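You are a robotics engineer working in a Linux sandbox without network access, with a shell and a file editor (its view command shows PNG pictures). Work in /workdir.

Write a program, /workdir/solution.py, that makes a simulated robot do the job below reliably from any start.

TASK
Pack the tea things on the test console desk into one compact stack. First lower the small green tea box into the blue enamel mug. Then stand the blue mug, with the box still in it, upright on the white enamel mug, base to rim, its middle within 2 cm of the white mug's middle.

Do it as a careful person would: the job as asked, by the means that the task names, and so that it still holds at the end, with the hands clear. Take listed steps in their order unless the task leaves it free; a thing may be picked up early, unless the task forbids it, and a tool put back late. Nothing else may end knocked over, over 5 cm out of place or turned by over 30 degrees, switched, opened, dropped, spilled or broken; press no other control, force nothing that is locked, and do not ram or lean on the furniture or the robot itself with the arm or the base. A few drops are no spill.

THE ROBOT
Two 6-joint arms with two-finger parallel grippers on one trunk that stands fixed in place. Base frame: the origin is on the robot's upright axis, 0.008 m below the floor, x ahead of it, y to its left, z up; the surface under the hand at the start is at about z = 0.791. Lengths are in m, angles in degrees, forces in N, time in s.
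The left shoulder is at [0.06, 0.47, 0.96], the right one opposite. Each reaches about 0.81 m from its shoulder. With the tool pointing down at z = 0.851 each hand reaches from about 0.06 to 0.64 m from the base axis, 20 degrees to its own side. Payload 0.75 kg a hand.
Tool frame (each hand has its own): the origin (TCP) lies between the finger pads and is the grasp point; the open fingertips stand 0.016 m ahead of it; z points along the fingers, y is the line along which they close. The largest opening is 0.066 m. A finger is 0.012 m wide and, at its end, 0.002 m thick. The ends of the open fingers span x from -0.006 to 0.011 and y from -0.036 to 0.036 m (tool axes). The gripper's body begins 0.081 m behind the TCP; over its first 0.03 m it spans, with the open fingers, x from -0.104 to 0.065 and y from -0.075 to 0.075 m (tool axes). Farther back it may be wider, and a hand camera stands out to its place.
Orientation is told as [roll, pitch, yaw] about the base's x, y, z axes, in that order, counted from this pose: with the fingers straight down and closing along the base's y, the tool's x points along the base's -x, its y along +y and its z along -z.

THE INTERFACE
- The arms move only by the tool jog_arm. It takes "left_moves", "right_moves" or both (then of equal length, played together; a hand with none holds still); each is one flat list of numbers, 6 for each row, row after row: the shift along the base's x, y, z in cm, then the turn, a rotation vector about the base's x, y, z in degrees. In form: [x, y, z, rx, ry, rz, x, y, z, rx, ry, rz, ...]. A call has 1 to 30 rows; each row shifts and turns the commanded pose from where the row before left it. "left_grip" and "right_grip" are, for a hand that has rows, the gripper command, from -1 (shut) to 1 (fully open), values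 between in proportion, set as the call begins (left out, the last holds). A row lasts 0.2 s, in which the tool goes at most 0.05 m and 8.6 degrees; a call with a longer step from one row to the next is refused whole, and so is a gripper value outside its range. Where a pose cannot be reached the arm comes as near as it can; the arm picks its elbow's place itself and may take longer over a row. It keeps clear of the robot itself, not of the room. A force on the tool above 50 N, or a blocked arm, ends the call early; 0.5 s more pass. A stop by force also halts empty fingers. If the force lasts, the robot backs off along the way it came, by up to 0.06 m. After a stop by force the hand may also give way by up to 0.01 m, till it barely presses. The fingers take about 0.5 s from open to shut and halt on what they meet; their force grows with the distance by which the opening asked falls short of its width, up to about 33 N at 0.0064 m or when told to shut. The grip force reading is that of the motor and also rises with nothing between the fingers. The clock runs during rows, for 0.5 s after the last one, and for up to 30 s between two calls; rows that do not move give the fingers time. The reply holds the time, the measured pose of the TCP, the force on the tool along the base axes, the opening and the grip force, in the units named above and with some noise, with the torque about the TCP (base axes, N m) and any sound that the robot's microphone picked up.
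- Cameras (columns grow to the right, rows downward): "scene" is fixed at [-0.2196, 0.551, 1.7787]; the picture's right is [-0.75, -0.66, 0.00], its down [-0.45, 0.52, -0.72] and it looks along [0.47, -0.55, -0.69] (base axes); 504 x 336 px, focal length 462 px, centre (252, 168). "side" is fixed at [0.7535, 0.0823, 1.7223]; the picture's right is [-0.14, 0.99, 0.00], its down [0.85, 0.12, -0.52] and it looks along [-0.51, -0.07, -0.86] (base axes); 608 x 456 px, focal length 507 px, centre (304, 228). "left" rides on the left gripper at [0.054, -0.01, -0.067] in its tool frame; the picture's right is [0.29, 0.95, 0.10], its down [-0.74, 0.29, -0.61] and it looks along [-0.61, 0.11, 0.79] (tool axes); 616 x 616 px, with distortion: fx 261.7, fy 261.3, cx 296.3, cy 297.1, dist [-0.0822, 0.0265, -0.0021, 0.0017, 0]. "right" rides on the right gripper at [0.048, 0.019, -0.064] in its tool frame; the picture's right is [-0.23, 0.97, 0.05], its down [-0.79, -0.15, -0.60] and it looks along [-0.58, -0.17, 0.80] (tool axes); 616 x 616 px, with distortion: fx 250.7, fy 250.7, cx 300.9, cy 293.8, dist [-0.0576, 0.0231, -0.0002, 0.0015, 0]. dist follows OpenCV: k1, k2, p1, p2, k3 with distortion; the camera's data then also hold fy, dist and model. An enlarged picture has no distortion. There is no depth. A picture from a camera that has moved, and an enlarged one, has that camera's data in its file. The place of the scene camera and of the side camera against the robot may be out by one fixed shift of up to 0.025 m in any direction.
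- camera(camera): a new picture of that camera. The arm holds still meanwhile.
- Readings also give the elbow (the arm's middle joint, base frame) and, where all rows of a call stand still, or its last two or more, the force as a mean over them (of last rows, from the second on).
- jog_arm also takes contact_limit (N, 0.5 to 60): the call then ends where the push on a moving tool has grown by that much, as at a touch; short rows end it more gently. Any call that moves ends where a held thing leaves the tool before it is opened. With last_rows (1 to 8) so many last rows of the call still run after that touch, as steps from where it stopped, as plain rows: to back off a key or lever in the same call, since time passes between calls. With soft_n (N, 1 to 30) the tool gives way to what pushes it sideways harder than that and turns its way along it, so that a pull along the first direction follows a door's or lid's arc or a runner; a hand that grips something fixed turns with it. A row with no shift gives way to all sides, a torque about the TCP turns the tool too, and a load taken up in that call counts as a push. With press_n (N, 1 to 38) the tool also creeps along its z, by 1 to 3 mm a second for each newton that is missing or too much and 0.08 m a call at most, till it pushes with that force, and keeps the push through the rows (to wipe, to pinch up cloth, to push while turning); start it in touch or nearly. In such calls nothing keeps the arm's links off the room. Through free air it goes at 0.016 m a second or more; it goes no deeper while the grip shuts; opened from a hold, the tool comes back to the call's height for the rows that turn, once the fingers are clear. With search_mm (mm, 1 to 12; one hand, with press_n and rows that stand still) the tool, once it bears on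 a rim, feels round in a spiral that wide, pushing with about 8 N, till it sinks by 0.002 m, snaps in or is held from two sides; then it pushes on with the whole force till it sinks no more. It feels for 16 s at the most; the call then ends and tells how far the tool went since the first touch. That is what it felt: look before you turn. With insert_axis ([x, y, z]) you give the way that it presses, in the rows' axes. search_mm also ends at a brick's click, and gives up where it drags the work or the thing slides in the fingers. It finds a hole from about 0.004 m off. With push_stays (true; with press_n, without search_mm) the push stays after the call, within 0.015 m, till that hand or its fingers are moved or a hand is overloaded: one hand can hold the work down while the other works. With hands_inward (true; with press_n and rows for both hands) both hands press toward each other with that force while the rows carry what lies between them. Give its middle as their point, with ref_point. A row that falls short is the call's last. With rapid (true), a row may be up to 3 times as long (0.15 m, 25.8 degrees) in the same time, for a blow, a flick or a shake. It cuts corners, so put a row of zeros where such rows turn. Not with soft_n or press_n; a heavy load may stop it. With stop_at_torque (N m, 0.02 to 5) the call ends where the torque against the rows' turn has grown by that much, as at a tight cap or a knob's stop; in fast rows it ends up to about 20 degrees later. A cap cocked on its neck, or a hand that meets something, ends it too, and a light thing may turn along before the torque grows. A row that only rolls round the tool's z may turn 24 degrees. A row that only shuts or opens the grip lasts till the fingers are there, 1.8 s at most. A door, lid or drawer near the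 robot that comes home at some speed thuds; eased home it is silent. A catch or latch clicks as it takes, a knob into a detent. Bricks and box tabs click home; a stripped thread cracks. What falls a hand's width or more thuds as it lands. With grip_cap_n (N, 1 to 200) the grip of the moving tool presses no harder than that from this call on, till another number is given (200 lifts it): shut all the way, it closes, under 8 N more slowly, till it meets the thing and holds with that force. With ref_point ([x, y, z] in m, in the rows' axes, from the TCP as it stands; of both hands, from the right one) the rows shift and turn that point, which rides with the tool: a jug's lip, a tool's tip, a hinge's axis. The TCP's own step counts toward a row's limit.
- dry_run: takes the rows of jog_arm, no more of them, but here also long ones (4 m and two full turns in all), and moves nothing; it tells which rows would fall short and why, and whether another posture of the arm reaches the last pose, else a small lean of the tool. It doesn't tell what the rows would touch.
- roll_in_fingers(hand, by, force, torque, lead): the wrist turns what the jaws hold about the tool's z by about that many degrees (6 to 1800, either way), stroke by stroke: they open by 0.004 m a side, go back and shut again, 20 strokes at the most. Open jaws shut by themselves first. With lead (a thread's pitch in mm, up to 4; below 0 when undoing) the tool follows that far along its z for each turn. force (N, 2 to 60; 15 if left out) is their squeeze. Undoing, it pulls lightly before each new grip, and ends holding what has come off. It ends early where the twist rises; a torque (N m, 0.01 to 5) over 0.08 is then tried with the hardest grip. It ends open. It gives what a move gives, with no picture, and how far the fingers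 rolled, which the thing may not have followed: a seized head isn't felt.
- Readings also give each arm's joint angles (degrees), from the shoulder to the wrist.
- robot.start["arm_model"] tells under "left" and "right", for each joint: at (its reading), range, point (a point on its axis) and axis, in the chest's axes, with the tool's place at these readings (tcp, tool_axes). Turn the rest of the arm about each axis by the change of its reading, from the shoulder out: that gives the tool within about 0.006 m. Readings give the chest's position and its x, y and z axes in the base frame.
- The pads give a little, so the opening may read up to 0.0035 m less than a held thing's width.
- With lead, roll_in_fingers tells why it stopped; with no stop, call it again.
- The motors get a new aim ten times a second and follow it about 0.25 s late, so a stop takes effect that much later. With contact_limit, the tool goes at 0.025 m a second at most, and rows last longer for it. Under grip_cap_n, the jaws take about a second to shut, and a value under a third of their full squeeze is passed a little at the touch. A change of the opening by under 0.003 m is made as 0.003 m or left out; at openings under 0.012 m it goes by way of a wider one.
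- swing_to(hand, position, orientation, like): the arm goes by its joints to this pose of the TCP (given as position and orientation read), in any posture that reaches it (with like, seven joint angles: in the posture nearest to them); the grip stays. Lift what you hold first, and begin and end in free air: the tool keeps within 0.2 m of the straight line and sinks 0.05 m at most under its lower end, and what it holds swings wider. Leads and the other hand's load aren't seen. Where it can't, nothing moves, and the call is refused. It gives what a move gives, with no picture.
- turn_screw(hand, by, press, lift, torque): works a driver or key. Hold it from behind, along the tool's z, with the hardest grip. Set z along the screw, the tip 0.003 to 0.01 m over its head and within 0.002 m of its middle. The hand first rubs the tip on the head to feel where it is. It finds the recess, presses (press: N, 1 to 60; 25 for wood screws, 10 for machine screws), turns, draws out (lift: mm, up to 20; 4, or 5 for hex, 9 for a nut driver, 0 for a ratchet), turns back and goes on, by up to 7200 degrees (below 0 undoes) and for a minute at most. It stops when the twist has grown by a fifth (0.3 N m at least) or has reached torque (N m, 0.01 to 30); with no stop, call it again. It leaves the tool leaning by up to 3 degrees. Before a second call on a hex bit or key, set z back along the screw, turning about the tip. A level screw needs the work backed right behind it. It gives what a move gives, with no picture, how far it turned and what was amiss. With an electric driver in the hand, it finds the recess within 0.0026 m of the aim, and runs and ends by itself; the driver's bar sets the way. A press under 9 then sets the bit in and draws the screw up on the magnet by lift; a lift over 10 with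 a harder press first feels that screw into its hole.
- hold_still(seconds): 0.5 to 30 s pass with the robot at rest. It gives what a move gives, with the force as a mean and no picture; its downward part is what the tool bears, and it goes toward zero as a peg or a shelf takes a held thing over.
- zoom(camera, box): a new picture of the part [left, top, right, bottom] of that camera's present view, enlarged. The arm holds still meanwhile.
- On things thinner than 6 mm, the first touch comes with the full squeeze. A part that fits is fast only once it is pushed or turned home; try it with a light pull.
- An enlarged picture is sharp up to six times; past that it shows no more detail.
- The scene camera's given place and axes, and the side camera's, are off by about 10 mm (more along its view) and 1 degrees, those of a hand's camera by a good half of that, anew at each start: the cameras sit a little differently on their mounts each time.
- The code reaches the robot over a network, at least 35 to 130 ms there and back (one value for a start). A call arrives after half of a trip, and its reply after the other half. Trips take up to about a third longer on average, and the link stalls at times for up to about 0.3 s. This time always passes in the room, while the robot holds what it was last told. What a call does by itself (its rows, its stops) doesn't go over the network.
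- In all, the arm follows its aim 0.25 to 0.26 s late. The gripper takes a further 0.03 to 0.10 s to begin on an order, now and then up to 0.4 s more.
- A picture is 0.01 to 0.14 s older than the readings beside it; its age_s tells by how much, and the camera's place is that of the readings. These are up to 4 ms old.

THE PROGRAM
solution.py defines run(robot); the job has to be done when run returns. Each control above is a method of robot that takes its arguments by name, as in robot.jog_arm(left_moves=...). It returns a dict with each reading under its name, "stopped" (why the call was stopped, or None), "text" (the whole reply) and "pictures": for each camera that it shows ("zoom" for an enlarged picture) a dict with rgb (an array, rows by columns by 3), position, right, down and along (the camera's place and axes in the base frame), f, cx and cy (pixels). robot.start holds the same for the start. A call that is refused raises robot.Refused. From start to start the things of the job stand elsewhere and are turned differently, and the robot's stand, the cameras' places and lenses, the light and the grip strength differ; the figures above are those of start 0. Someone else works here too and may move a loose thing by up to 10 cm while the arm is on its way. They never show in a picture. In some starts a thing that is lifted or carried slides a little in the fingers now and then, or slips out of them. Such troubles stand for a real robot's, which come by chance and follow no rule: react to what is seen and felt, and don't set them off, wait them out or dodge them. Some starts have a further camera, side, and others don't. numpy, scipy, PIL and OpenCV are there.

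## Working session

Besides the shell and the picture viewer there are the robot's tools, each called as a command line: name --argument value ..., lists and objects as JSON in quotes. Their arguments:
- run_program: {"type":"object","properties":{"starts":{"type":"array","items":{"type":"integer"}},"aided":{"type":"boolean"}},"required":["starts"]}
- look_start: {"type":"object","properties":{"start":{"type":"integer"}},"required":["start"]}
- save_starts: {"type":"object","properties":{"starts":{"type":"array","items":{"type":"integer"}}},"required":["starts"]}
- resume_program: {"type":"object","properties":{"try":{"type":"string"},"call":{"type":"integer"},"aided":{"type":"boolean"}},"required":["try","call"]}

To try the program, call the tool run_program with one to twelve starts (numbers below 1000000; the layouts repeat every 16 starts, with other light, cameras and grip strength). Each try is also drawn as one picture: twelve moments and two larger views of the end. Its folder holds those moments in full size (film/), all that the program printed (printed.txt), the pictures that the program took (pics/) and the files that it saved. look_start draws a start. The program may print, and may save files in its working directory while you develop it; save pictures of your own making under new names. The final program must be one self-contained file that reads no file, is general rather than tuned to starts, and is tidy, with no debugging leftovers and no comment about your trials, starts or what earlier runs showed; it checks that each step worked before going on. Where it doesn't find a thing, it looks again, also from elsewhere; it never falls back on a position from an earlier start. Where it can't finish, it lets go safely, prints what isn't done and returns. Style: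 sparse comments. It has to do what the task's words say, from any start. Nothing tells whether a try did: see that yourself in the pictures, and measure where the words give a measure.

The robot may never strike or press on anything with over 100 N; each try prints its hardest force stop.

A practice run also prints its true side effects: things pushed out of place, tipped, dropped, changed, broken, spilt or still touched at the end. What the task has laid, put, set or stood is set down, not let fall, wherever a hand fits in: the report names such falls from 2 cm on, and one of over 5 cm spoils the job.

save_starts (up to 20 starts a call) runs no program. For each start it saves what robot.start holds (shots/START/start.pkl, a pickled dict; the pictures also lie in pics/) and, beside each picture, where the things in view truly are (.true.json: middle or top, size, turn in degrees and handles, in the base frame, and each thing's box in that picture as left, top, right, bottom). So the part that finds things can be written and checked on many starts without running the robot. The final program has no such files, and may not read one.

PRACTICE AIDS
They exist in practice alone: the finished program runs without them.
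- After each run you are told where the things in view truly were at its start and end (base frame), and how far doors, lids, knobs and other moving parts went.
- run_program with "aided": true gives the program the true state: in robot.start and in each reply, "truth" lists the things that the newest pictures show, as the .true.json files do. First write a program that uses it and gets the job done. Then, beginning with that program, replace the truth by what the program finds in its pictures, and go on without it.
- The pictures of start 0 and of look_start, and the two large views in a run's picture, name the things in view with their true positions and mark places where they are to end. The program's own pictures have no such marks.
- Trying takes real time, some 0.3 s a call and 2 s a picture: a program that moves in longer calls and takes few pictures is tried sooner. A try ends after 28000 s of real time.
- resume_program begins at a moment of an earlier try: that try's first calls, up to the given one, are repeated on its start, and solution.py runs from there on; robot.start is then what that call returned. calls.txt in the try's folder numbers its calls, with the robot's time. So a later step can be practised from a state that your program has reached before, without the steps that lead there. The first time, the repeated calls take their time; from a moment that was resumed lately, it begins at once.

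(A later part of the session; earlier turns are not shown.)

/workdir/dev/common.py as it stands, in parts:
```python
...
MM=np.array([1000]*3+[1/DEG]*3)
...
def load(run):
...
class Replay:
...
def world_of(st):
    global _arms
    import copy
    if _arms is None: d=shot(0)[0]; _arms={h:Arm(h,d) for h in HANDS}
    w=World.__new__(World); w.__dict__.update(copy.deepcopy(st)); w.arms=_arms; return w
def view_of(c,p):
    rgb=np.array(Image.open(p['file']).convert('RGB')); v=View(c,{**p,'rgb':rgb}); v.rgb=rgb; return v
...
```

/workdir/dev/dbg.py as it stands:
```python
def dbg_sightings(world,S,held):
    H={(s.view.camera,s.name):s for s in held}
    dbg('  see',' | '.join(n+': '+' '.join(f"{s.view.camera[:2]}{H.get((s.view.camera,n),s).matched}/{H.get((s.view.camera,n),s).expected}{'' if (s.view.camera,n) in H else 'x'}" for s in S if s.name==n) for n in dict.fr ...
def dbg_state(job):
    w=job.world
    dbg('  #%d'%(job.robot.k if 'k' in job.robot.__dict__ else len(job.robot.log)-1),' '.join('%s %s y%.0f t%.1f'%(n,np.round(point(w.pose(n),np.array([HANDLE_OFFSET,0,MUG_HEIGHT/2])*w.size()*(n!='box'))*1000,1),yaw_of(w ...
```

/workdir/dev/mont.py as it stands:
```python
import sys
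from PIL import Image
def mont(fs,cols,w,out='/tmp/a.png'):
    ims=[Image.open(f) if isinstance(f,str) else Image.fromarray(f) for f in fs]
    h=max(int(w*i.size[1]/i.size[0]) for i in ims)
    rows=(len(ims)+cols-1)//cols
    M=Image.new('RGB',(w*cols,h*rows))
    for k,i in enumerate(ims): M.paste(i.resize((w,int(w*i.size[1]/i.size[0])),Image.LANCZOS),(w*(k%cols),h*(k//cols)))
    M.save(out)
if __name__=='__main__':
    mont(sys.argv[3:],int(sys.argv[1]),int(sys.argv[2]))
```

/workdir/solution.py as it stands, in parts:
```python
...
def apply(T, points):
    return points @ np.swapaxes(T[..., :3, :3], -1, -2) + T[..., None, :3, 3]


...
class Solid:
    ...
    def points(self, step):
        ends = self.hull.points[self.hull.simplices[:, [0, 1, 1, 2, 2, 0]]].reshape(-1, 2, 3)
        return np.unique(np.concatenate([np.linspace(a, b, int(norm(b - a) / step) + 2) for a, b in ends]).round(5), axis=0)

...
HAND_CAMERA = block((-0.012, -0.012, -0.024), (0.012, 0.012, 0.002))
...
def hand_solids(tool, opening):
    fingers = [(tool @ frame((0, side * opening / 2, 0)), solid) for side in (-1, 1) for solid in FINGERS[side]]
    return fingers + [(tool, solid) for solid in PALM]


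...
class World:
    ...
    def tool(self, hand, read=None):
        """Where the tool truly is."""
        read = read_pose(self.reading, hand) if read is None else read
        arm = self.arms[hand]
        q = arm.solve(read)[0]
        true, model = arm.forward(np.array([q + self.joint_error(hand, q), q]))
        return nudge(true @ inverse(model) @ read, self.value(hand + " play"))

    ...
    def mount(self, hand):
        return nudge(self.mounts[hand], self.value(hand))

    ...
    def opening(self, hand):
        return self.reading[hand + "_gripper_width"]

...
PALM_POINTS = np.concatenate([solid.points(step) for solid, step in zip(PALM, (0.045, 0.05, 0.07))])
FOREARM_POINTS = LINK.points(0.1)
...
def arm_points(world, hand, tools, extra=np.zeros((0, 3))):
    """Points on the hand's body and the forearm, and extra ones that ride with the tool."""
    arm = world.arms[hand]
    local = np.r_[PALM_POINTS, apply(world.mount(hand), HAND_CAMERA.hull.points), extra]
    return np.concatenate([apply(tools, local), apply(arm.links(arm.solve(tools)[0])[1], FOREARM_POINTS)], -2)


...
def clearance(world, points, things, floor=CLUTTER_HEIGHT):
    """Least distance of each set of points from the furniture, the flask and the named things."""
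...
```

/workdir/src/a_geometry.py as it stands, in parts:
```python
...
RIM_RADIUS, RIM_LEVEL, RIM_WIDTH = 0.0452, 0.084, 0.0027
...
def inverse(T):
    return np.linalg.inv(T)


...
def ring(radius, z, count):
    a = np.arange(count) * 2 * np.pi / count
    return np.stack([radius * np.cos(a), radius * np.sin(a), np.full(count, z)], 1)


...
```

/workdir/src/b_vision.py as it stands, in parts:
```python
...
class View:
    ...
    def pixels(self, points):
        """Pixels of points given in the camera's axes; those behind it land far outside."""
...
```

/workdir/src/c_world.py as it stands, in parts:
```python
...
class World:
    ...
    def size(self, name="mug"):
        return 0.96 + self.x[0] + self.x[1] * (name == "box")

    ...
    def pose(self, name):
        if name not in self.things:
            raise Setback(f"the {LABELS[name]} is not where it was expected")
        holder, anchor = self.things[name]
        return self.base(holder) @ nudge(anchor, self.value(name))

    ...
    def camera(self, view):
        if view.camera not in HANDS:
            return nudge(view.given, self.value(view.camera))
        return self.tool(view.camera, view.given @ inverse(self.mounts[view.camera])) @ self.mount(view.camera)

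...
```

```bash
cd /workdir && grep -v '  see' runs/012_start18/dbg.txt | cut -c1-220 | head -90
```

```text
handle blue 0.58 -0.11
handle white 1.42 -0.11
  #24 blue [268.3  41.5 738.7] y-51 t0.0 box [460.2 100.3 741.4] y170 t0.1 white [ 270.  -204.6  738.7] y18 t0.0 s0.900
flask [[418.7 259.2 700.8]] [1.95, 0.08, 0.01]
panel 3.8 0.55 -2994
plan box 3.5 left blue 14 0.0
route left [158. 158. 153. 142. 126. 104.  83.  71.  62.  60.  54.  47.  44.  33.]
  #31 blue [269.   40.8 738.3] y-51 t0.0 box [460.8  99.4 741.2] y169 t0.2 white [ 270.6 -205.2  738.3] y18 t0.0 s0.899
pick err [-12.3   3.4  50.1   1.    1.    0. ]
  #40 blue [269.2  40.7 738.1] y-51 t0.0 box [460.9  99.2 741. ] y169 t0.2 white [ 270.7 -205.4  738.1] y18 t0.0 s0.899
pick err [-4.6  2.6 29.   0.4  0.2  0. ]
  #46 blue [269.4  40.7 737.9] y-51 t0.0 box [461.1  99.2 740.9] y169 t0.3 white [ 270.8 -205.4  737.9] y18 t0.0 s0.899
pick err [-0.2  0.3  0.2 -0.  -0.2  0.3]
width 0.0324 0.0336 7.3
  #52 blue [269.5  40.7 737.9] y-51 t0.0 box [457.2 101.9 778.5] y169 t0.6 white [ 270.8 -205.4  737.9] y18 t0.0 s0.899
held [-1.4  0.8 -0.7  0.4  0.2 -0. ] [ 1.2  0.9 -1.1] 0.0324
route left [ 8. 33. 48. 54. 76. 83. 94. 99. 96. 74. 57. 45. 37. 32.]
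DROP ['box'] 9 27
  #54 blue [269.5  40.7 737.9] y-51 t0.0 box [404.1  99.6 901.6] y131 t33.6 white [ 270.8 -205.4  737.9] y18 t0.0 s0.899
SOUND heard thud
SETBACK let go on purpose
route left [ 78.  87.  77.  65.  62.  78.  95. 111. 127. 142. 154. 163. 165. 160.]
  #70 blue [269.4  40.2 737.3] y-51 t0.0 box [372.5  47.4 717.2] y14 t89.9 white [ 270.6 -205.9  737.3] y18 t0.0 s0.899
relay 20.657934228728504 24.514408045367674
plan box 20.7 left blue 35 5.1
route left [158. 178. 186. 183. 170. 152. 142. 130.  96.  62.  39.  43.  28.  27.]
  #82 blue [269.3  40.1 737.5] y-51 t0.0 box [372.4  47.2 717.4] y14 t90.0 white [ 270.6 -206.   737.5] y18 t0.0 s0.899
pick err [-6.  22.4 61.8  1.9  0.6 -0. ]
  #91 blue [269.3  40.2 737.6] y-51 t0.0 box [372.3  47.3 717.4] y14 t90.1 white [ 270.5 -205.9  737.6] y18 t0.0 s0.899
pick err [-6.1 14.6 28.6  1.8  1.  -0.2]
  #100 blue [269.2  40.2 737.7] y-51 t0.0 box [372.3  47.2 717.6] y14 t90.1 white [ 270.4 -206.   737.7] y18 t0.0 s0.899
pick err [-1.1  2.9 -2.1  0.9  0.4 -0.3]
width 0.0511 0.0527 7.5
STOPPED stopped in row 5 (left hand): the held thing left the tool; the commanded pose is now the measured one
SETBACK stopped in row 5 (left hand): the held thing left the tool; the commanded pose is now the measured one
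route left [ 27.  36.  36.  51.  50.  77. 109. 151. 164. 177. 182. 180. 174. 160.]
  #123 blue [269.2  40.  737.4] y-51 t0.0 box [370.   51.7 717.1] y14 t89.9 white [ 270.3 -206.2  737.4] y18 t0.0 s0.899
relay 20.6566136809925 24.85645863201779
plan box 20.7 left blue 35 5.1
route left [161. 181. 188. 185. 173. 159. 147. 134.  94.  61.  42.  40.  28.  27.]
  #135 blue [269.2  40.  737.4] y-51 t0.0 box [369.9  51.7 717.1] y14 t90.0 white [ 270.3 -206.1  737.4] y18 t0.0 s0.899
pick err [-7.5 16.3 73.8 -1.9 -0.7 -0.6]
  #144 blue [269.2  40.1 737.5] y-51 t0.0 box [369.9  51.7 717.1] y14 t90.1 white [ 270.3 -206.1  737.5] y18 t0.0 s0.899
pick err [-0.5  5.4 35.4 -1.3 -0.5 -0.1]
  #153 blue [269.2  40.  737.5] y-51 t0.0 box [369.9  51.7 717.2] y14 t90.1 white [ 270.3 -206.1  737.6] y18 t0.0 s0.899
pick err [-0.9  1.3  3.2 -0.4 -0.3  0.3]
width 0.0513 0.0526 7.4
  #165 blue [269.2  40.  737.4] y-51 t0.0 box [366.8  61.9 759.4] y15 t90.2 white [ 270.3 -206.2  737.5] y18 t0.0 s0.899
held [ 3.6 -0.2 -0.7  1.   0.5 -0.5] [0.3 2.4 2.5] 0.0511
route left [13. 22. 26. 51. 66. 52. 57. 61. 61. 61. 52. 43. 37. 34.]
STOPPED stopped in row 7 (left hand): the held thing left the tool; the commanded pose is now the measured one
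SETBACK stopped in row 7 (left hand): the held thing left the tool; the commanded pose is now the measured one
route left [ 43.  45.  43.  45.  53.  63.  89. 114. 139. 148. 157. 163. 165. 160.]
  #181 blue [269.3  39.8 737.2] y-51 t0.0 box [332.3  58.  716.8] y18 t90.0 white [ 270.3 -206.4  737.2] y18 t0.0 s0.899
relay 34.96582571066457 inf
plan box 35.0 left blue 35 15.1
route left [167. 190. 200. 199. 188. 180. 170. 161. 115.  78.  50.  41.  31.  14.]
  #193 blue [269.3  39.8 737.2] y-51 t0.0 box [332.4  58.  716.7] y18 t90.0 white [ 270.3 -206.4  737.2] y18 t0.0 s0.899
pick err [-4.7 20.6 66.4  0.2 -0.1 -0.7]
  #199 blue [269.3  39.7 737.2] y-51 t0.0 box [332.4  58.  716.7] y18 t90.0 white [ 270.3 -206.4  737.2] y18 t0.0 s0.899
pick err [-0.   9.8 31.4  0.1 -0.3 -0.5]
  #206 blue [269.3  39.7 737.2] y-51 t0.0 box [332.3  58.  716.8] y18 t90.0 white [ 270.2 -206.4  737.3] y18 t0.0 s0.899
pick err [-0.4 -0.4 -0.6 -0.  -0.2 -0.2]
width 0.0596 0.0526 7.6
LOST ['box']
  #212 blue [269.3  39.7 737.6] y-51 t0.0 box [328.2  70.2 752.2] y17 t69.7 white [ 270.2 -206.3  737.7] y18 t0.0 s0.899
route left [-12.  28.  59. 123. 135. 116.  81.  35.  -7.]
LOST ['box']
  #217 blue [269.3  39.7 737.6] y-51 t0.0 box [325.1  55.2 832.3] y-2 t90.0 white [ 270.2 -206.3  737.7] y18 t0.0 s0.899
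place err [  1.4  -0.2 115.7   0.1   0.7   0.3] 0.0575
STOPPED stopped in row 4 (left hand): the arm was blocked (forearm on something outside); the commanded pose is now the measured one
RETRY stopped in row 4 (left hand): the arm was blocked (forearm on something outside); the commanded pose is now the measured one
LOST ['box']
  #224 blue [269.3  39.7 737.6] y-51 t0.0 box [323.1  56.4 828.6] y-3 t89.8 white [ 270.2 -206.3  737.7] y18 t0.0 s0.899
route left [-7. 42. 55. 66. 42. 35.]
LOST ['box']
  #229 blue [269.3  39.7 737.6] y-51 t0.0 box [324.4  56.  830.7] y-3 t90.1 white [ 270.2 -206.3  737.7] y18 t0.0 s0.899
place err [  0.7   0.6 114.1  -0.   -0.1  -0.5] 0.055
LOST ['box']
  #238 blue [269.3  39.7 737.6] y-51 t0.0 box [326.1  53.5 813.3] y-2 t90.8 white [ 270.2 -206.3  737.7] y18 t0.0 s0.899
place err [ 2.5 -2.  96.8 -0.7 -1.1 -0.2] 0.055
STOPPED stopped in row 5 (left hand): the force on the tool passed its limit at 50 N (the readings are from after the stop); the commanded pose is now the measured one
RETRY stopped in row 5 (left hand): the force on the tool passed its limit at 50 N (the readings are from after the stop); the commanded pose is now the measured one
LOST ['box']
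  #247 blue [269.3  39.7 737.6] y-51 t0.0 box [323.5  57.2 825.8] y-3 t89.7 white [ 270.2 -206.3  737.7] y18 t0.0 s0.899
route left [-8. 39. 54. 65. 42. 31.]
LOST ['box']
  #252 blue [269.3  39.7 737.6] y-51 t0.0 box [320.9  57.  824.4] y-2 t89.6 white [ 270.2 -206.3  737.7] y18 t0.0 s0.899
place err [ -2.8   1.6 107.9   0.6   1.2   0.3] 0.0522
STOPPED stopped in row 3 (left hand): the arm was blocked (forearm on something outside); the commanded pose is now the measured one
```

View /workdir/runs/012_start18/film.png

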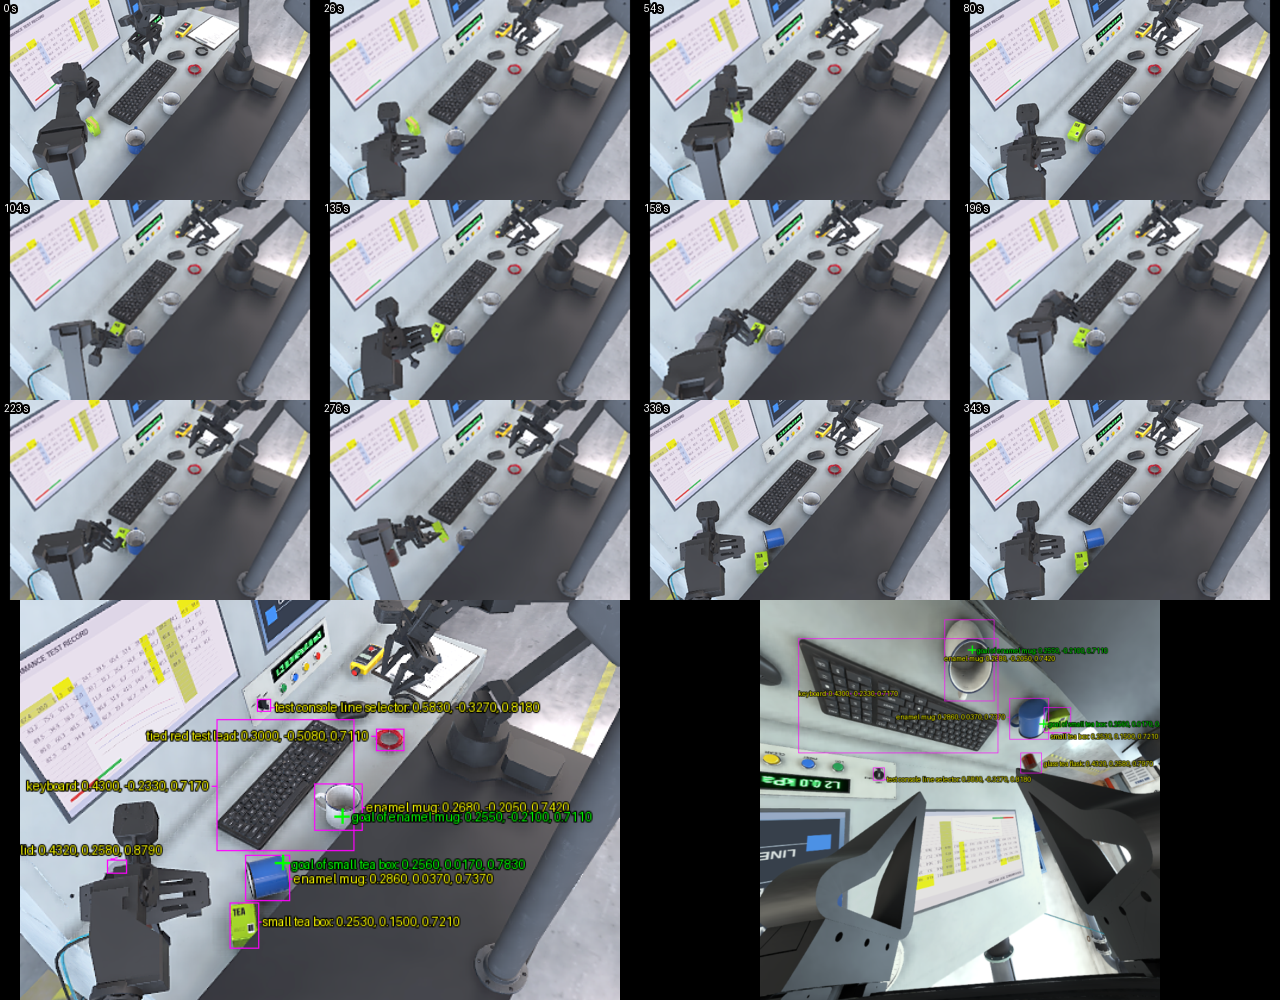

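```bash
cd /workdir && for s in 19 23 30; do echo "=== $s"; grep -v '  see\|pick err' runs/012_start$s/dbg.txt | awk '/DROP/{f=1} f' | sed 's/white.*//' | cut -c1-170 | head -48; done
```

```text
=== 19
DROP ['box'] 8 21
  #54 blue [320.   22.9 736.1] y-45 t0.0 box [457.5  45.3 900. ] y142 t37.4 
SOUND heard thud
SETBACK let go on purpose
route left [ 90.  90.  93. 102. 105. 122. 141. 151. 167. 181. 195. 205. 212. 214.]
  #70 blue [319.8  22.1 736.8] y-45 t0.0 box [424.5  65.1 726. ] y99 t89.9 
relay 18.376747104071498 21.50774373073941
plan box 18.4 left blue 43 4.1
route left [225. 229. 223. 208. 186. 159. 133. 100.  76.  73.  66.  47.  36.  27.]
  #81 blue [320.4  22.9 736.8] y-45 t0.0 box [425.   65.9 726.2] y156 t89.9 
  #90 blue [320.6  23.2 737.2] y-45 t0.0 box [425.1  66.3 726.6] y-166 t89.9 
  #99 blue [320.7  23.4 737.6] y-45 t0.0 box [425.2  66.5 727. ] y-158 t89.9 
SOUND heard thud
width 0.0374 0.0334 7.3
  #106 blue [320.9  23.5 737.9] y-45 t0.0 box [414.9  79.7 767.2] y-156 t89.4 
held [  0.    4.4  -0.1 -11.2  -0.2  -6.8] [-0.2 -0.6  0.3] 0.0373
route left [10. 33. 38. 51. 63. 71. 80. 87. 93. 95. 93. 83. 68. 46.]
LOST ['blue']
  #111 box [292.9  31.7 871.8] y-170 t7.7 
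RETRY the tea box or the blue mug is not where it was expected
  #116 box [292.8  31.7 871.6] y-170 t7.6 
held [  0.8   4.6  -1.3 -12.2  -0.6  -7.1] [ 0.  -0.4 -0.9] 0.0373
  #120 box [292.8  31.7 871.6] y-170 t7.6 
route left [60. 62. 70. 79. 80. 69. 61. 59. 60. 62. 63. 64. 64. 62.]
  #127 box [402.6  77.  816.5] y-162 t88.7 
  #132 box [402.7  77.  816.4] y-162 t88.7 
  #137 box [402.7  77.  816.4] y-162 t88.7 
  #142 box [402.7  77.3 816.2] y-158 t88.9 
RETRY the blue mug can't be seen
  #147 box [403.   78.4 815. ] y-164 t88.6 
held [  1.    4.6  -0.9 -11.7  -0.5  -7.1] [-0.3 -0.4 -0.9] 0.0371
  #151 box [403.   78.4 815. ] y-164 t88.6 
route left [59. 59. 60. 61. 62. 62. 62.]
  #158 box [404.3  79.3 811.8] y-173 t88.2 
  #163 box [406.2  81.  811.5] y179 t88.2 
  #168 box [406.2  81.  811.5] y179 t88.2 
  #173 box [406.3  80.9 811.5] y179 t88.2 
RETRY the blue mug can't be seen
  #178 box [406.   80.8 811.2] y176 t87.9 
held [  0.9   4.3  -0.7 -11.5  -0.2  -7.1] [-0.3 -0.7 -0.7] 0.037
  #182 box [406.   80.8 811.2] y176 t87.9 
route left [55. 55. 57. 59. 61. 62. 62.]
  #189 box [404.8  81.  810.2] y174 t87.5 
  #194 box [404.8  81.  810.2] y174 t87.5 
  #199 box [404.8  81.  810.2] y174 t87.5 
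  #204 box [406.4  81.3 810.6] y170 t87.8 
RETRY the blue mug can't be seen
route left [54. 56. 61. 68. 64. 59. 56. 55.]
=== 23
DROP ['box'] 8 26
  #53 blue [326.5 148.5 844.9] y-60 t0.0 box [ 421.5  183.3 1008.2] y15 t36.7 
SOUND heard thud
SETBACK let go on purpose
route left [ 73.  69.  69.  76.  76.  82.  98. 120. 144. 166. 167. 167. 165. 161.]
  #69 blue [326.8 148.  845. ] y-60 t0.0 box [465.8 129.2 821.6] y86 t90.1 
relay inf inf
SETBACK no safe way to move the tea box was found
relay inf inf
SETBACK no safe way to move the tea box was found
relay inf inf
SETBACK no safe way to move the tea box was found
real 115 cpu 11
=== 30
DROP ['box'] 10 24
  #54 blue [331.   46.  839.6] y-45 t0.0 box [ 461.3   77.3 1037.5] y76 t39.7 
SOUND heard thud
SETBACK let go on purpose
route left [ 69.  66.  57.  46.  47.  55.  82.  96. 122. 152. 172. 192. 206. 211.]
  #71 blue [331.   45.7 839.3] y-45 t0.0 box [541.8  89.  826. ] y130 t90.2 
relay 16.436968636178364 21.09984194872439
plan box 16.4 left blue 39 7.7
route left [203. 197. 179. 159. 139. 121. 102.  82.  63.  64.  55.  44.  41.  37.]
  #82 blue [330.9  45.9 839.4] y-45 t0.0 box [541.8  89.6 826.1] y130 t90.2 
  #87 blue [330.9  45.9 839.5] y-45 t0.0 box [541.9  89.7 826.2] y130 t90.2 
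LOST ['box']
  #96 blue [330.9  45.9 839.5] y-45 t0.0 
SETBACK the tea box is not where it was expected
route left [ 32.  38.  48.  61.  73.  79. 100. 120. 138. 153. 164. 177. 195. 201.]
  #113 blue [330.7  45.7 839.9] y-45 t0.0 box [539.6 107.8 828.1] y-151 t90.1 
relay 13.430427801261517 15.03319163973577
plan box 13.4 left blue 43 3.6
route left [207. 209. 199. 180. 165. 151. 133. 113.  91.  80.  74.  52.  36.  24.]
  #124 blue [330.7  45.8 840.3] y-45 t0.0 box [539.6 108.  828.4] y-144 t90.1 
  #133 blue [330.7  45.8 840.5] y-45 t0.0 box [539.6 108.1 828.6] y-143 t90.2 
  #140 blue [330.7  45.8 840.4] y-45 t0.0 box [539.6 108.1 828.4] y-144 t90.1 
width 0.0375 0.0376 8.1
  #147 blue [330.6  45.9 840.4] y-45 t0.0 box [525.6  99.6 865.8] y42 t90.4 
held [ 1.7  1.8 -0.5 -5.9  0.6 -1. ] [-0.6 -0.3 -1.5] 0.0374
route left [ 8. 33. 56. 60. 75. 82. 75. 83. 89. 91. 87. 77. 60. 37.]
  #153 blue [330.5  45.9 840.4] y-45 t0.0 box [320.5  59.2 969. ] y-90 t0.9 
place err [  1.4   1.8 119.5  -0.3  -0.8  -0.4] 0.0374
  #158 blue [330.5  45.9 840.2] y-45 t0.0 box [319.6  57.1 938. ] y-90 t0.5 
place err [ 0.6 -0.2 88.7 -0.6 -0.   0.1] 0.0374
  #163 blue [330.4  45.9 840.3] y-45 t0.0 box [318.9  57.2 904.3] y-90 t0.5 
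final err [-0.1 -0.1 54.9  0.5  0.2  0.2] 0.0097
  #168 blue [330.5  45.9 840.4] y-45 t0.0 box [319.2  58.6 858.6] y-90 t0.8 
final err [ 0.1  1.3  9.1  0.7 -0.5 -0.3] 0.0097
route left [ 26.  36.  49.  63.  77.  92. 117. 140. 160. 165. 174. 187. 194. 192.]
  #179 blue [328.2  47.3 839.9] y-45 t0.2 box [316.5  61.3 849.2] y-90 t0.1 
plan blue 2.1 right 
route right [192. 198. 199. 196. 188. 176. 153. 131. 111.  92.  72.  54.  39.  27.]
  #186 blue [327.6  47.9 839.7] y-45 t0.2 box [316.3  61.9 849. ] y-90 t0.0 
  #195 blue [327.3  47.9 839.5] y-45 t0.2 box [316.1  62.  848.9] y-90 t0.0 
  #202 blue [327.3  47.7 839.5] y-46 t0.2 box [316.1  61.9 848.9] y-90 t0.0 
width 0.0037 0.0034 29.1
  #211 blue [324.8  40.4 875.3] y-50 t1.4 box [314.8  55.4 884.7] y-94 t1.5 
held [ 1.8  2.9  2.4 -0.1  0.2  4. ] [ 2.2 -0.4  1.9] 0.0037
route right [  4.  31.  52.  52.  58.  79.  95. 106. 109. 106.  96.  81.  60.]
DROP ['blue'] 9 26
  #212 blue [333.4 -12.8 987.6] y-75 t1.1 box [330.7   5.  997.2] y-120 t1.2 
SOUND heard thud, thud, thud
```

View /workdir/runs/012_start19/film.png

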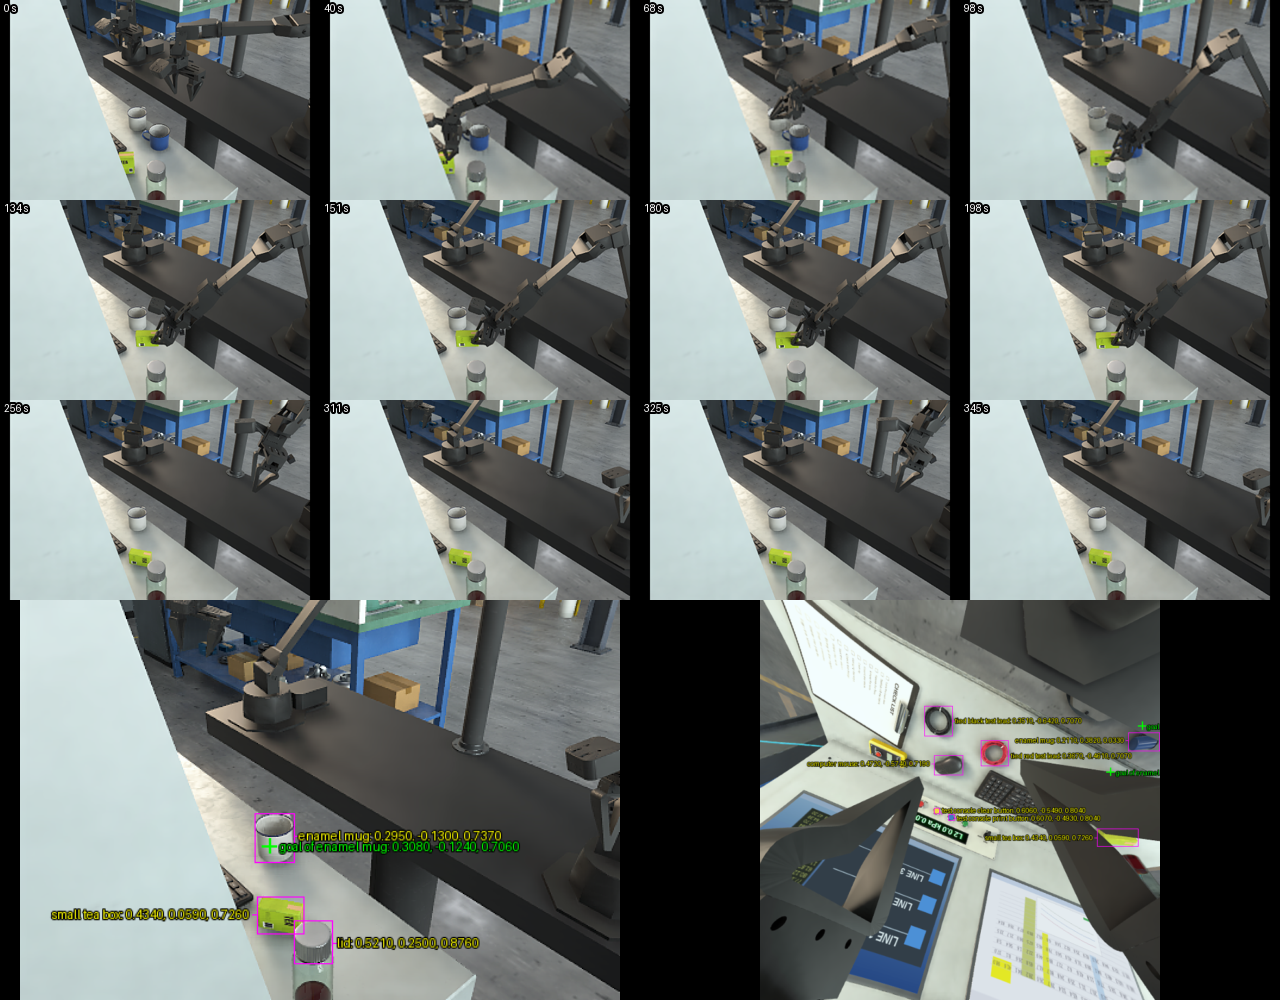

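```bash
cd /workdir && cat dev/pics.py dev/calls.py dev/replay.py dev/common.py; python3 dev/calls.py 012_start19 74 104 left
```

```text
# pics.py run from to [cols]
exec(open('/workdir/dev/common.py').read())
if os.path.exists('/tmp/a.png'): os.remove('/tmp/a.png')
log=load(sys.argv[1]); a,b=int(sys.argv[2]),int(sys.argv[3]); cols=int(sys.argv[4]) if len(sys.argv)>4 else 2
mont([p['file'] for n,A,r in log[a:b+1] if not isinstance(r,str) for p in r['pictures'].values()],cols,1100//cols if cols<3 else 1400//cols)
exec(open('/workdir/dev/common.py').read())
log=load(sys.argv[1]); a,b=int(sys.argv[2]),int(sys.argv[3]); h=sys.argv[4]
for k in range(a,min(b+1,len(log))):
    n,A,r=log[k]
    if isinstance(r,str): print(k,r); continue
    if n in('zoom','camera'): continue
    print(k,n,len(A.get(h+'_moves',[]))//6,np.array(r[h+'_position'])*1000,r[h+'_contact_force'],r[h+'_gripper_width'],r[h+'_grip_force'],np.delete(r[h+'_joint angles'],2),r['text'].split('\n')[0][:160] if 'all rows' not in r['text'][:30] else '')
if len(sys.argv)>5: print(log[int(sys.argv[5])][2]['text'])
# usage: replay.py run call[,call...] [own]   draws the sightings made at these calls
import sys
exec(open('/workdir/dev/common.py').read())
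run_=sys.argv[1]; calls=[int(c) for c in sys.argv[2].split(',')]
if 'own' in sys.argv:
    exec(open(glob.glob(f'/workdir/runs/{run_}')[0]+'/solution.py').read().split('# ======== development only')[0])
R=Replay(run_); ims=[]
if 'v' not in sys.argv:
    def dbg(*a): pass
_ds=dbg_sightings
def dbg_sightings(world,S,held):
    _ds(world,S,held)
    if R.k in calls:
        for view in dict.fromkeys(s.view for s in S):
            im=view.rgb.copy()
            for s in [s for s in S if s.view is view]:
                h=[x for x in held if x.view is view and x.name==s.name]
                hid=world.hider(view,s.name)
                draw(im,view,s.name,*world.expect(view,s.name),(0,255,255),hidden=hid)
                s=h[0] if h else s
                draw(im,view,s.name,s.pose,s.size,(0,255,0) if h else (255,0,0),hidden=hid)
            ims.append(im)
        if R.k==max(calls): raise R.End('done')
_vi=View.__init__
def vi(s,c,p): _vi(s,c,p); s.rgb=np.array(p['rgb'],np.uint8)
View.__init__=vi
try: run(R)
except R.End as e: print('end',e)
if ims: mont(ims,4 if len(ims)>4 else 2,500 if len(ims)>4 else 650)
import glob,pickle,json,sys,time,os
sys.path.insert(0,'/workdir/dev')
for _f in sorted(glob.glob('/workdir/src/*.py')): exec(compile(open(_f).read(),_f,'exec'))
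from mont import mont
np.set_printoptions(precision=2,suppress=True,linewidth=220)
def truth_of(things):
    out={}
    mugs=sorted([t for t in things if 'mug' in t['name']],key=lambda t:-t['centre'][1]-10*(t['centre'][2]))
    if len(mugs)==2:
        for n,t in zip(('blue','white'),mugs):
            s=sum(t['size'])/(.1242+.09+.0842); R=about(2,t['yaw']*DEG)
            out[n]=frame(np.array(t['centre'])-R@[HANDLE_OFFSET*s,0,MUG_HEIGHT*s/2],R); out['size']=s
        out['desk']=(out['white'][2,3]*2+t['foot_top_z'][0])/3
    for t in things:
        if 'tea box' in t['name']: out['box']=frame(t['centre'],about(2,t['yaw']*DEG))
        if 'flask' in t['name']: out['flask']=np.array(t['centre'])
    return out
def shot(s):
    d=pickle.load(open(f'/workdir/shots/{s}/start.pkl','rb')); T={}
    for f in glob.glob(f'/workdir/shots/{s}/pics/*.true.json'):
        for t in json.load(open(f))['things']: T[(t['name'],tuple(t['centre']))]=t
    return d,truth_of(list(T.values())),list(T.values())
def draw(im,view,name,pose,size,col,K=1,hidden=None):
    for pts,*_ in outline(name,inverse(pose)[:3,3],size):
        P=apply(pose,pts)
        if hidden is not None: P=P[~hidden(P)]
        for u in (view.pixels(P)+.5)*K-.5:
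            if abs(u).max()<5000: cv2.circle(im,(int(round(u[0])),int(round(u[1]))),1,col,-1)
def none(p): return np.zeros(len(p),bool)
from PIL import Image
MM=np.array([1000]*3+[1/DEG]*3)
def dbg(*a): print(*a)
def load(run):
    run=glob.glob(f'/workdir/runs/{run}')[0]
    log=pickle.load(open(run+'/log.pkl','rb'))
    files=sorted(f for f in glob.glob(run+'/pics/*.png') if not os.path.basename(f).startswith('000'))
    k=0
    for n,a,r in log[1:]:
        if isinstance(r,str): continue
        for c,p in r['pictures'].items():
            assert files[k].endswith(c+'.png'),(files[k],c)
            p['file']=files[k]; k+=1
    return log
def with_rgb(r):
    return {**r,'pictures':{c:({**p,'rgb':np.array(Image.open(p['file']).convert('RGB'))} if 'rgb' not in p else p) for c,p in r['pictures'].items()}}
class Replay:
    class Refused(Exception): pass
    class End(BaseException): pass
    def __init__(s,run): s.log=load(run); s.start=s.log[0][2]; s.k=0
    def __getattr__(s,n):
        def f(**k):
            s.k+=1
            if s.k>=len(s.log) or s.log[s.k][0]!=n or s.log[s.k][1].get('camera')!=k.get('camera'): raise s.End((s.k,n))
            r=s.log[s.k][2]
            if isinstance(r,str): raise s.Refused(r)
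            return with_rgb(r)
        return f
exec(open('/workdir/dev/dbg.py').read())
_arms=None
def world_of(st):
    global _arms
    import copy
    if _arms is None: d=shot(0)[0]; _arms={h:Arm(h,d) for h in HANDS}
    w=World.__new__(World); w.__dict__.update(copy.deepcopy(st)); w.arms=_arms; return w
def view_of(c,p):
    rgb=np.array(Image.open(p['file']).convert('RGB')); v=View(c,{**p,'rgb':rgb}); v.rgb=rgb; return v
def cases(pat='*'):
    for f in sorted(glob.glob(f'/workdir/dev/cases/{pat}.pkl')):
        for c in pickle.load(open(f,'rb')):
            c['run']=os.path.basename(f)[:-4]; yield c
75 jog_arm 7 [ 221.1  303.4 1082.7] [6.7, -3.4, 4.6] 0.0566 0.1 [ 45.5 -45.6 128.2   0.7  65.1  -1.4] time: 84.2
76 jog_arm 0 [ 221.1  303.4 1082.7] [6.1, -3.2, 3.9] 0.0566 0.1 [ 45.5 -45.6 128.2   0.7  65.1  -1.4] time: 86.3
77 jog_arm 28 [392.2 117.9 790.9] [-7.0, 10.2, 7.4] 0.0566 0.0 [  44.5   28.1  117.7  121.6    6.2 -125.5] time: 92.5
82 jog_arm 4 [398.1 109.2 754.5] [-6.7, 8.6, 9.1] 0.0566 0.1 [  44.7   35.1  114.3  140.4    8.5 -144.1] time: 94.3
83 jog_arm 3 [399.1 109.4 755. ] [-5.4, 4.3, 8.2] 0.0566 0.0 [  44.5   35.1  114.3  140.3    8.7 -144.2] time: 95.4
84 jog_arm 3 [399.5 107.1 756.1] [-3.1, 3.6, 6.5] 0.0566 0.2 [  44.6   35.2  114.3  143.2    9.4 -146.9] time: 96.6
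85 jog_arm 3 [398.4 107.3 755.7] [-0.9, 0.2, -3.9] 0.0566 0.1 [  44.6   35.2  114.3  140.5    9.5 -144.4] time: 97.8
86 jog_arm 3 [399.9 106.6 756.5] [1.9, -1.7, -1.0] 0.0566 0.0 [  44.6   35.2  114.3  143.7    9.8 -147.2] time: 98.9
91 jog_arm 4 [407.3  95.5 726. ] [-6.8, 8.6, 10.8] 0.0565 0.0 [  44.8   41.6  110.1  150.2   12.  -153.6] time: 100.7
92 jog_arm 3 [406.5  94.3 726.1] [2.5, -2.5, 0.4] 0.0565 0.1 [  45.1   41.6  110.1  151.1   12.  -154.3] time: 101.9
93 jog_arm 3 [408.   94.7 727.1] [5.8, -8.1, -3.1] 0.0566 0.0 [  44.9   41.6  110.3  153.    12.7 -156.5] time: 103.1
94 jog_arm 3 [407.7  93.5 727.8] [-2.9, 5.8, 3.8] 0.0565 0.0 [  44.9   41.6  110.3  152.4   13.1 -155.8] time: 104.2
95 jog_arm 3 [407.7  93.4 727.8] [-2.4, 6.6, 3.8] 0.0565 0.1 [  44.9   41.6  110.3  152.4   13.1 -155.8] time: 105.4
100 jog_arm 3 [408.4  93.7 728. ] [0.5, -0.9, 0.8] 0.0566 0.1 [  44.9   41.6  110.3  153.4   13.1 -156.7] time: 107.0
101 jog_arm 7 [409.2  94.1 728.4] [1.6, -2.0, -0.3] 0.0374 7.3 [  44.8   41.5  110.3  152.8   13.2 -156.7] time: 110.3
102 jog_arm 5 [399.9 107.1 769.6] [8.5, -9.7, -14.3] 0.0373 7.8 [  44.3   33.1  115.3  140.5   10.  -144.7] time: 112.4
```

```bash
cd /workdir && python3 dev/pics.py 012_start19 87 99 4
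```

```text
(no output)
```

View /tmp/a.png

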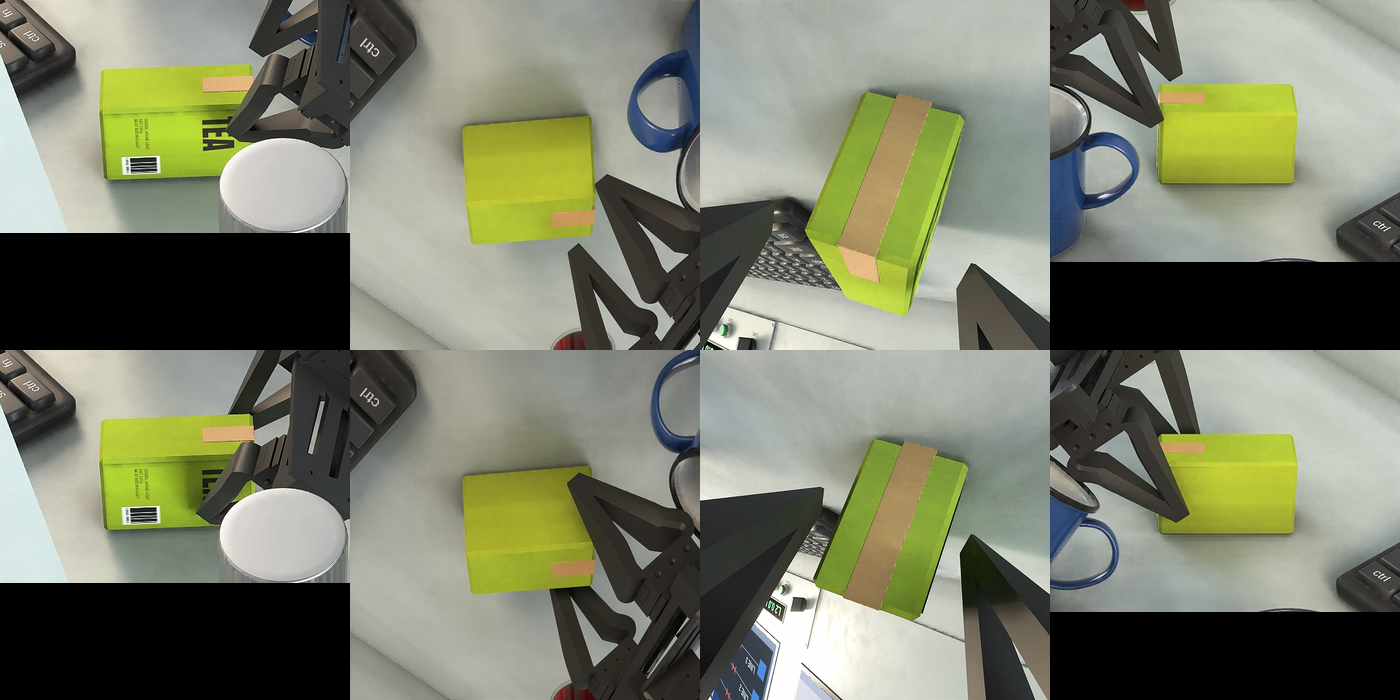

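```bash
cd /workdir && cat > dev/upto.py <<'EOF'
# helper: world of a run at a call number (replays the run's own program)
exec(open('/workdir/dev/common.py').read())
def upto(run_,call):
    cache=f'/tmp/upto_{run_}_{call}.pkl'
    if not os.path.exists(cache):
        G={}
        src=open(glob.glob(f'/workdir/runs/{run_}')[0]+'/solution.py').read()
        exec(src[:src.rindex('# ======== development only')],G)
        G['dbg']=lambda *a:None; G['MM']=MM
        R=Replay(run_); R.log=R.log[:call+1]; jobs=[]
        init=G['Job'].__init__
        def new(s,r): jobs.append(s); init(s,r)
        G['Job'].__init__=new
        try: G['run'](R)
        except R.End as e: print('end',e)
        pickle.dump({k:v for k,v in jobs[0].world.__dict__.items() if k!='arms'},open(cache,'wb'))
    return world_of(pickle.load(open(cache,'rb')))
EOF
cat > /tmp/t.py <<'EOF'
exec(open('/workdir/dev/upto.py').read())
w=upto('012_start19',95)
T=w.tool('left')
for n,(P,s) in zip(['f-tip','f-root','f+tip','f+root','palm','bracket','motor','cam'],hand_solids(T,w.opening('left'))+[(T@w.mount('left'),HAND_CAMERA)]):
    print(n,round(1000*clearance(w,apply(P,s.points(0.004)),['blue'],-1),1))
print(clearance(w,arm_points(w,'left',T),['blue'],-1))
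print(w.mount('left'))
print(len(PALM_POINTS),len(FOREARM_POINTS))
EOF
python3 /tmp/t.py
```

```text
Starting over: let go on purpose
end (96, 'zoom')
f-tip 12.9
f-root 6.0
f+tip 93.2
f+root 89.7
palm 13.4
bracket 59.0
motor 44.5
cam 64.5
0.01789296464656269
[[ 0.31 -0.74 -0.59  0.05]
 [ 0.95  0.28  0.14 -0.01]
 [ 0.06 -0.61  0.79 -0.07]
 [ 0.    0.    0.    1.  ]]
90 32
```

```bash
cd /workdir && cat > /tmp/t.py <<'EOF'
exec(open('/workdir/dev/upto.py').read())
log=load('012_start19'); ims=[]
for upto_k,ks in ((90,(87,88,90)),(99,(96,97,99))):
  w=upto('012_start19',upto_k); T=w.tool('left')
  for k in ks:
    cam=log[k][1]['camera']; v=view_of(cam,list(log[k][2]['pictures'].values())[0]); im=np.clip(255*(v.rgb/255)**0.6,0,255).astype(np.uint8); C=inverse(w.camera(v))
    for (P,s),col in zip(hand_solids(T,w.opening('left')),[(255,0,0),(255,255,0)]*2+[(0,255,255)]*3):
        for u in v.pixels(apply(C@P,s.points(0.002))): cv2.circle(im,tuple(int(x) for x in u),1,col,-1)
    for u in v.pixels(apply(C@w.pose('blue'),ring(RIM_RADIUS,RIM_LEVEL,80)*w.size())): cv2.circle(im,tuple(int(x) for x in u),2,(255,0,255),-1)
    ims.append(im)
mont(ims,3,520)
EOF
python3 /tmp/t.py
```

```text
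Starting over: let go on purpose
end (91, 'jog_arm')
Starting over: let go on purpose
end (100, 'jog_arm')
```

View /tmp/a.png

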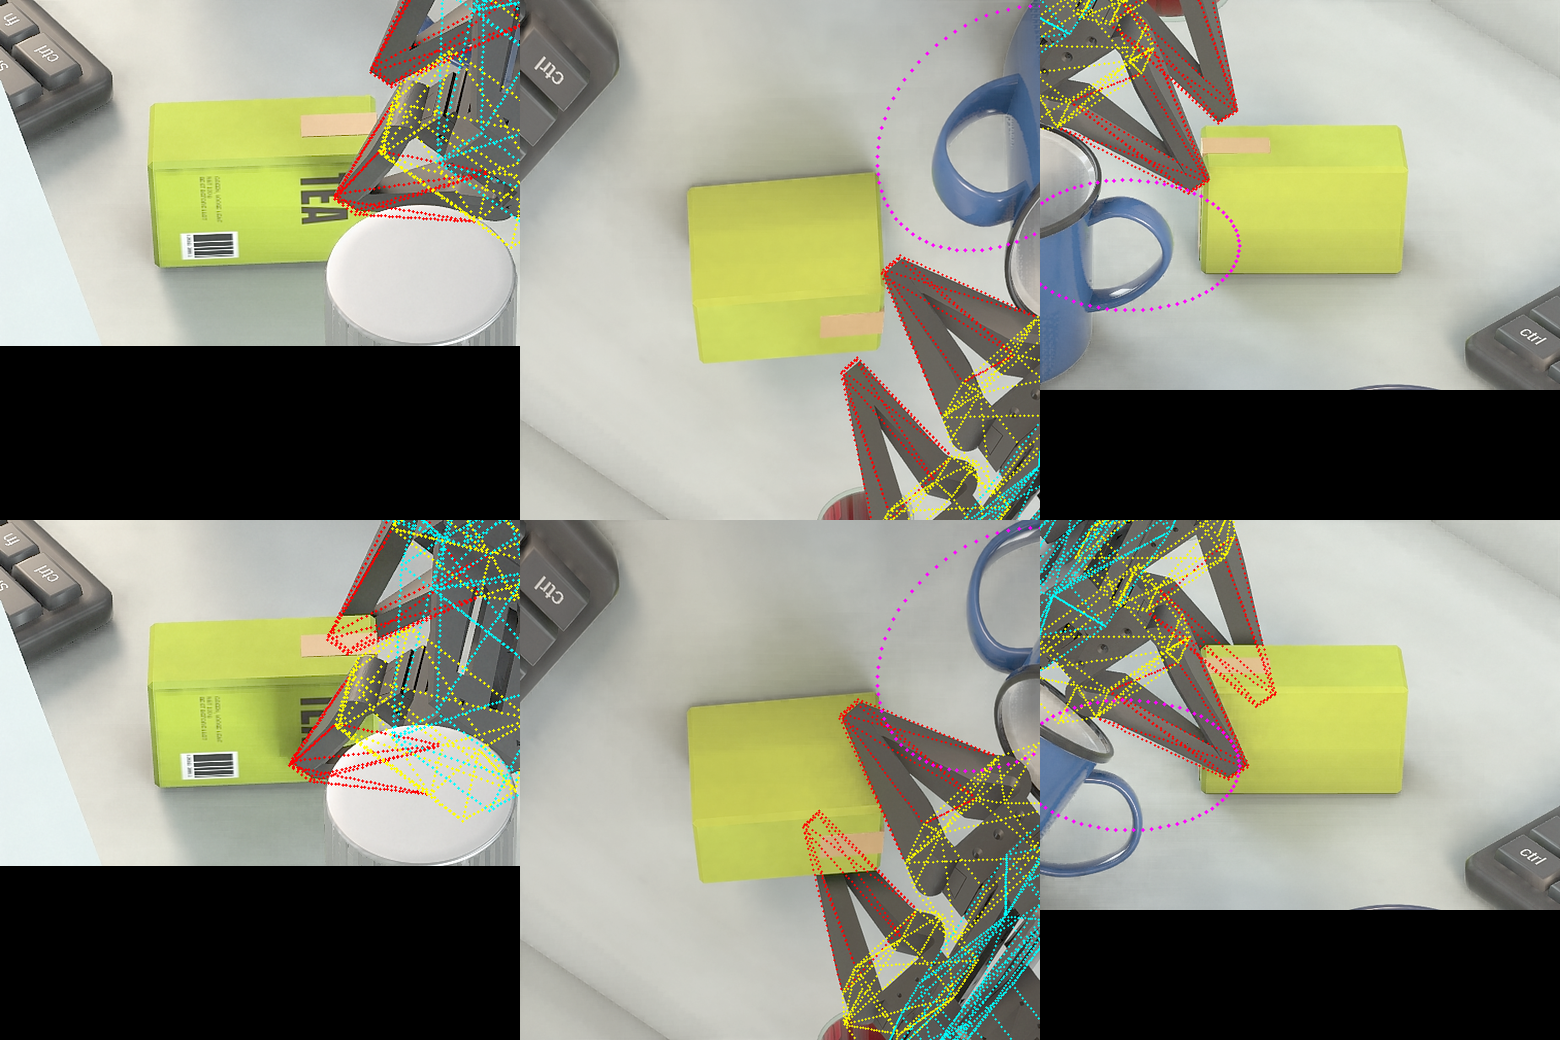

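```bash
cd /workdir && cat > /tmp/t.py <<'EOF'
exec(open('/workdir/dev/upto.py').read())
log=load('012_start19'); ims=[]
w=upto('012_start19',90)
for k in range(1,91):
    if log[k][1].get('camera')=='side':
        v=view_of('side',list(log[k][2]['pictures'].values())[0]); im=v.rgb.copy(); C=inverse(w.camera(v))
        px=v.pixels(apply(C@w.pose('blue'),ring(RIM_RADIUS,RIM_LEVEL,40)*w.size()))
        for u in px: cv2.circle(im,tuple(int(x) for x in u),0 if log[k][0]=='camera' else 2,(255,0,255),-1)
        if log[k][0]=='camera':
            c=px.mean(0).astype(int); im=cv2.resize(im[c[1]-60:c[1]+60,c[0]-80:c[0]+80],(608,456))
        cv2.putText(im,f"{k} t={log[k][2]['time']}",(10,40),0,1.2,(255,0,0),3)
        ims.append(im)
mont(ims,5,300)
EOF
python3 /tmp/t.py
```

```text
Traceback (most recent call last):
  File "/tmp/t.py", line 11, in <module>
    cv2.putText(im,f"{k} t={log[k][2]['time']}",(10,40),0,1.2,(255,0,0),3)
                            ~~~~~~~~~^^^^^^^^
KeyError: 'time'
```

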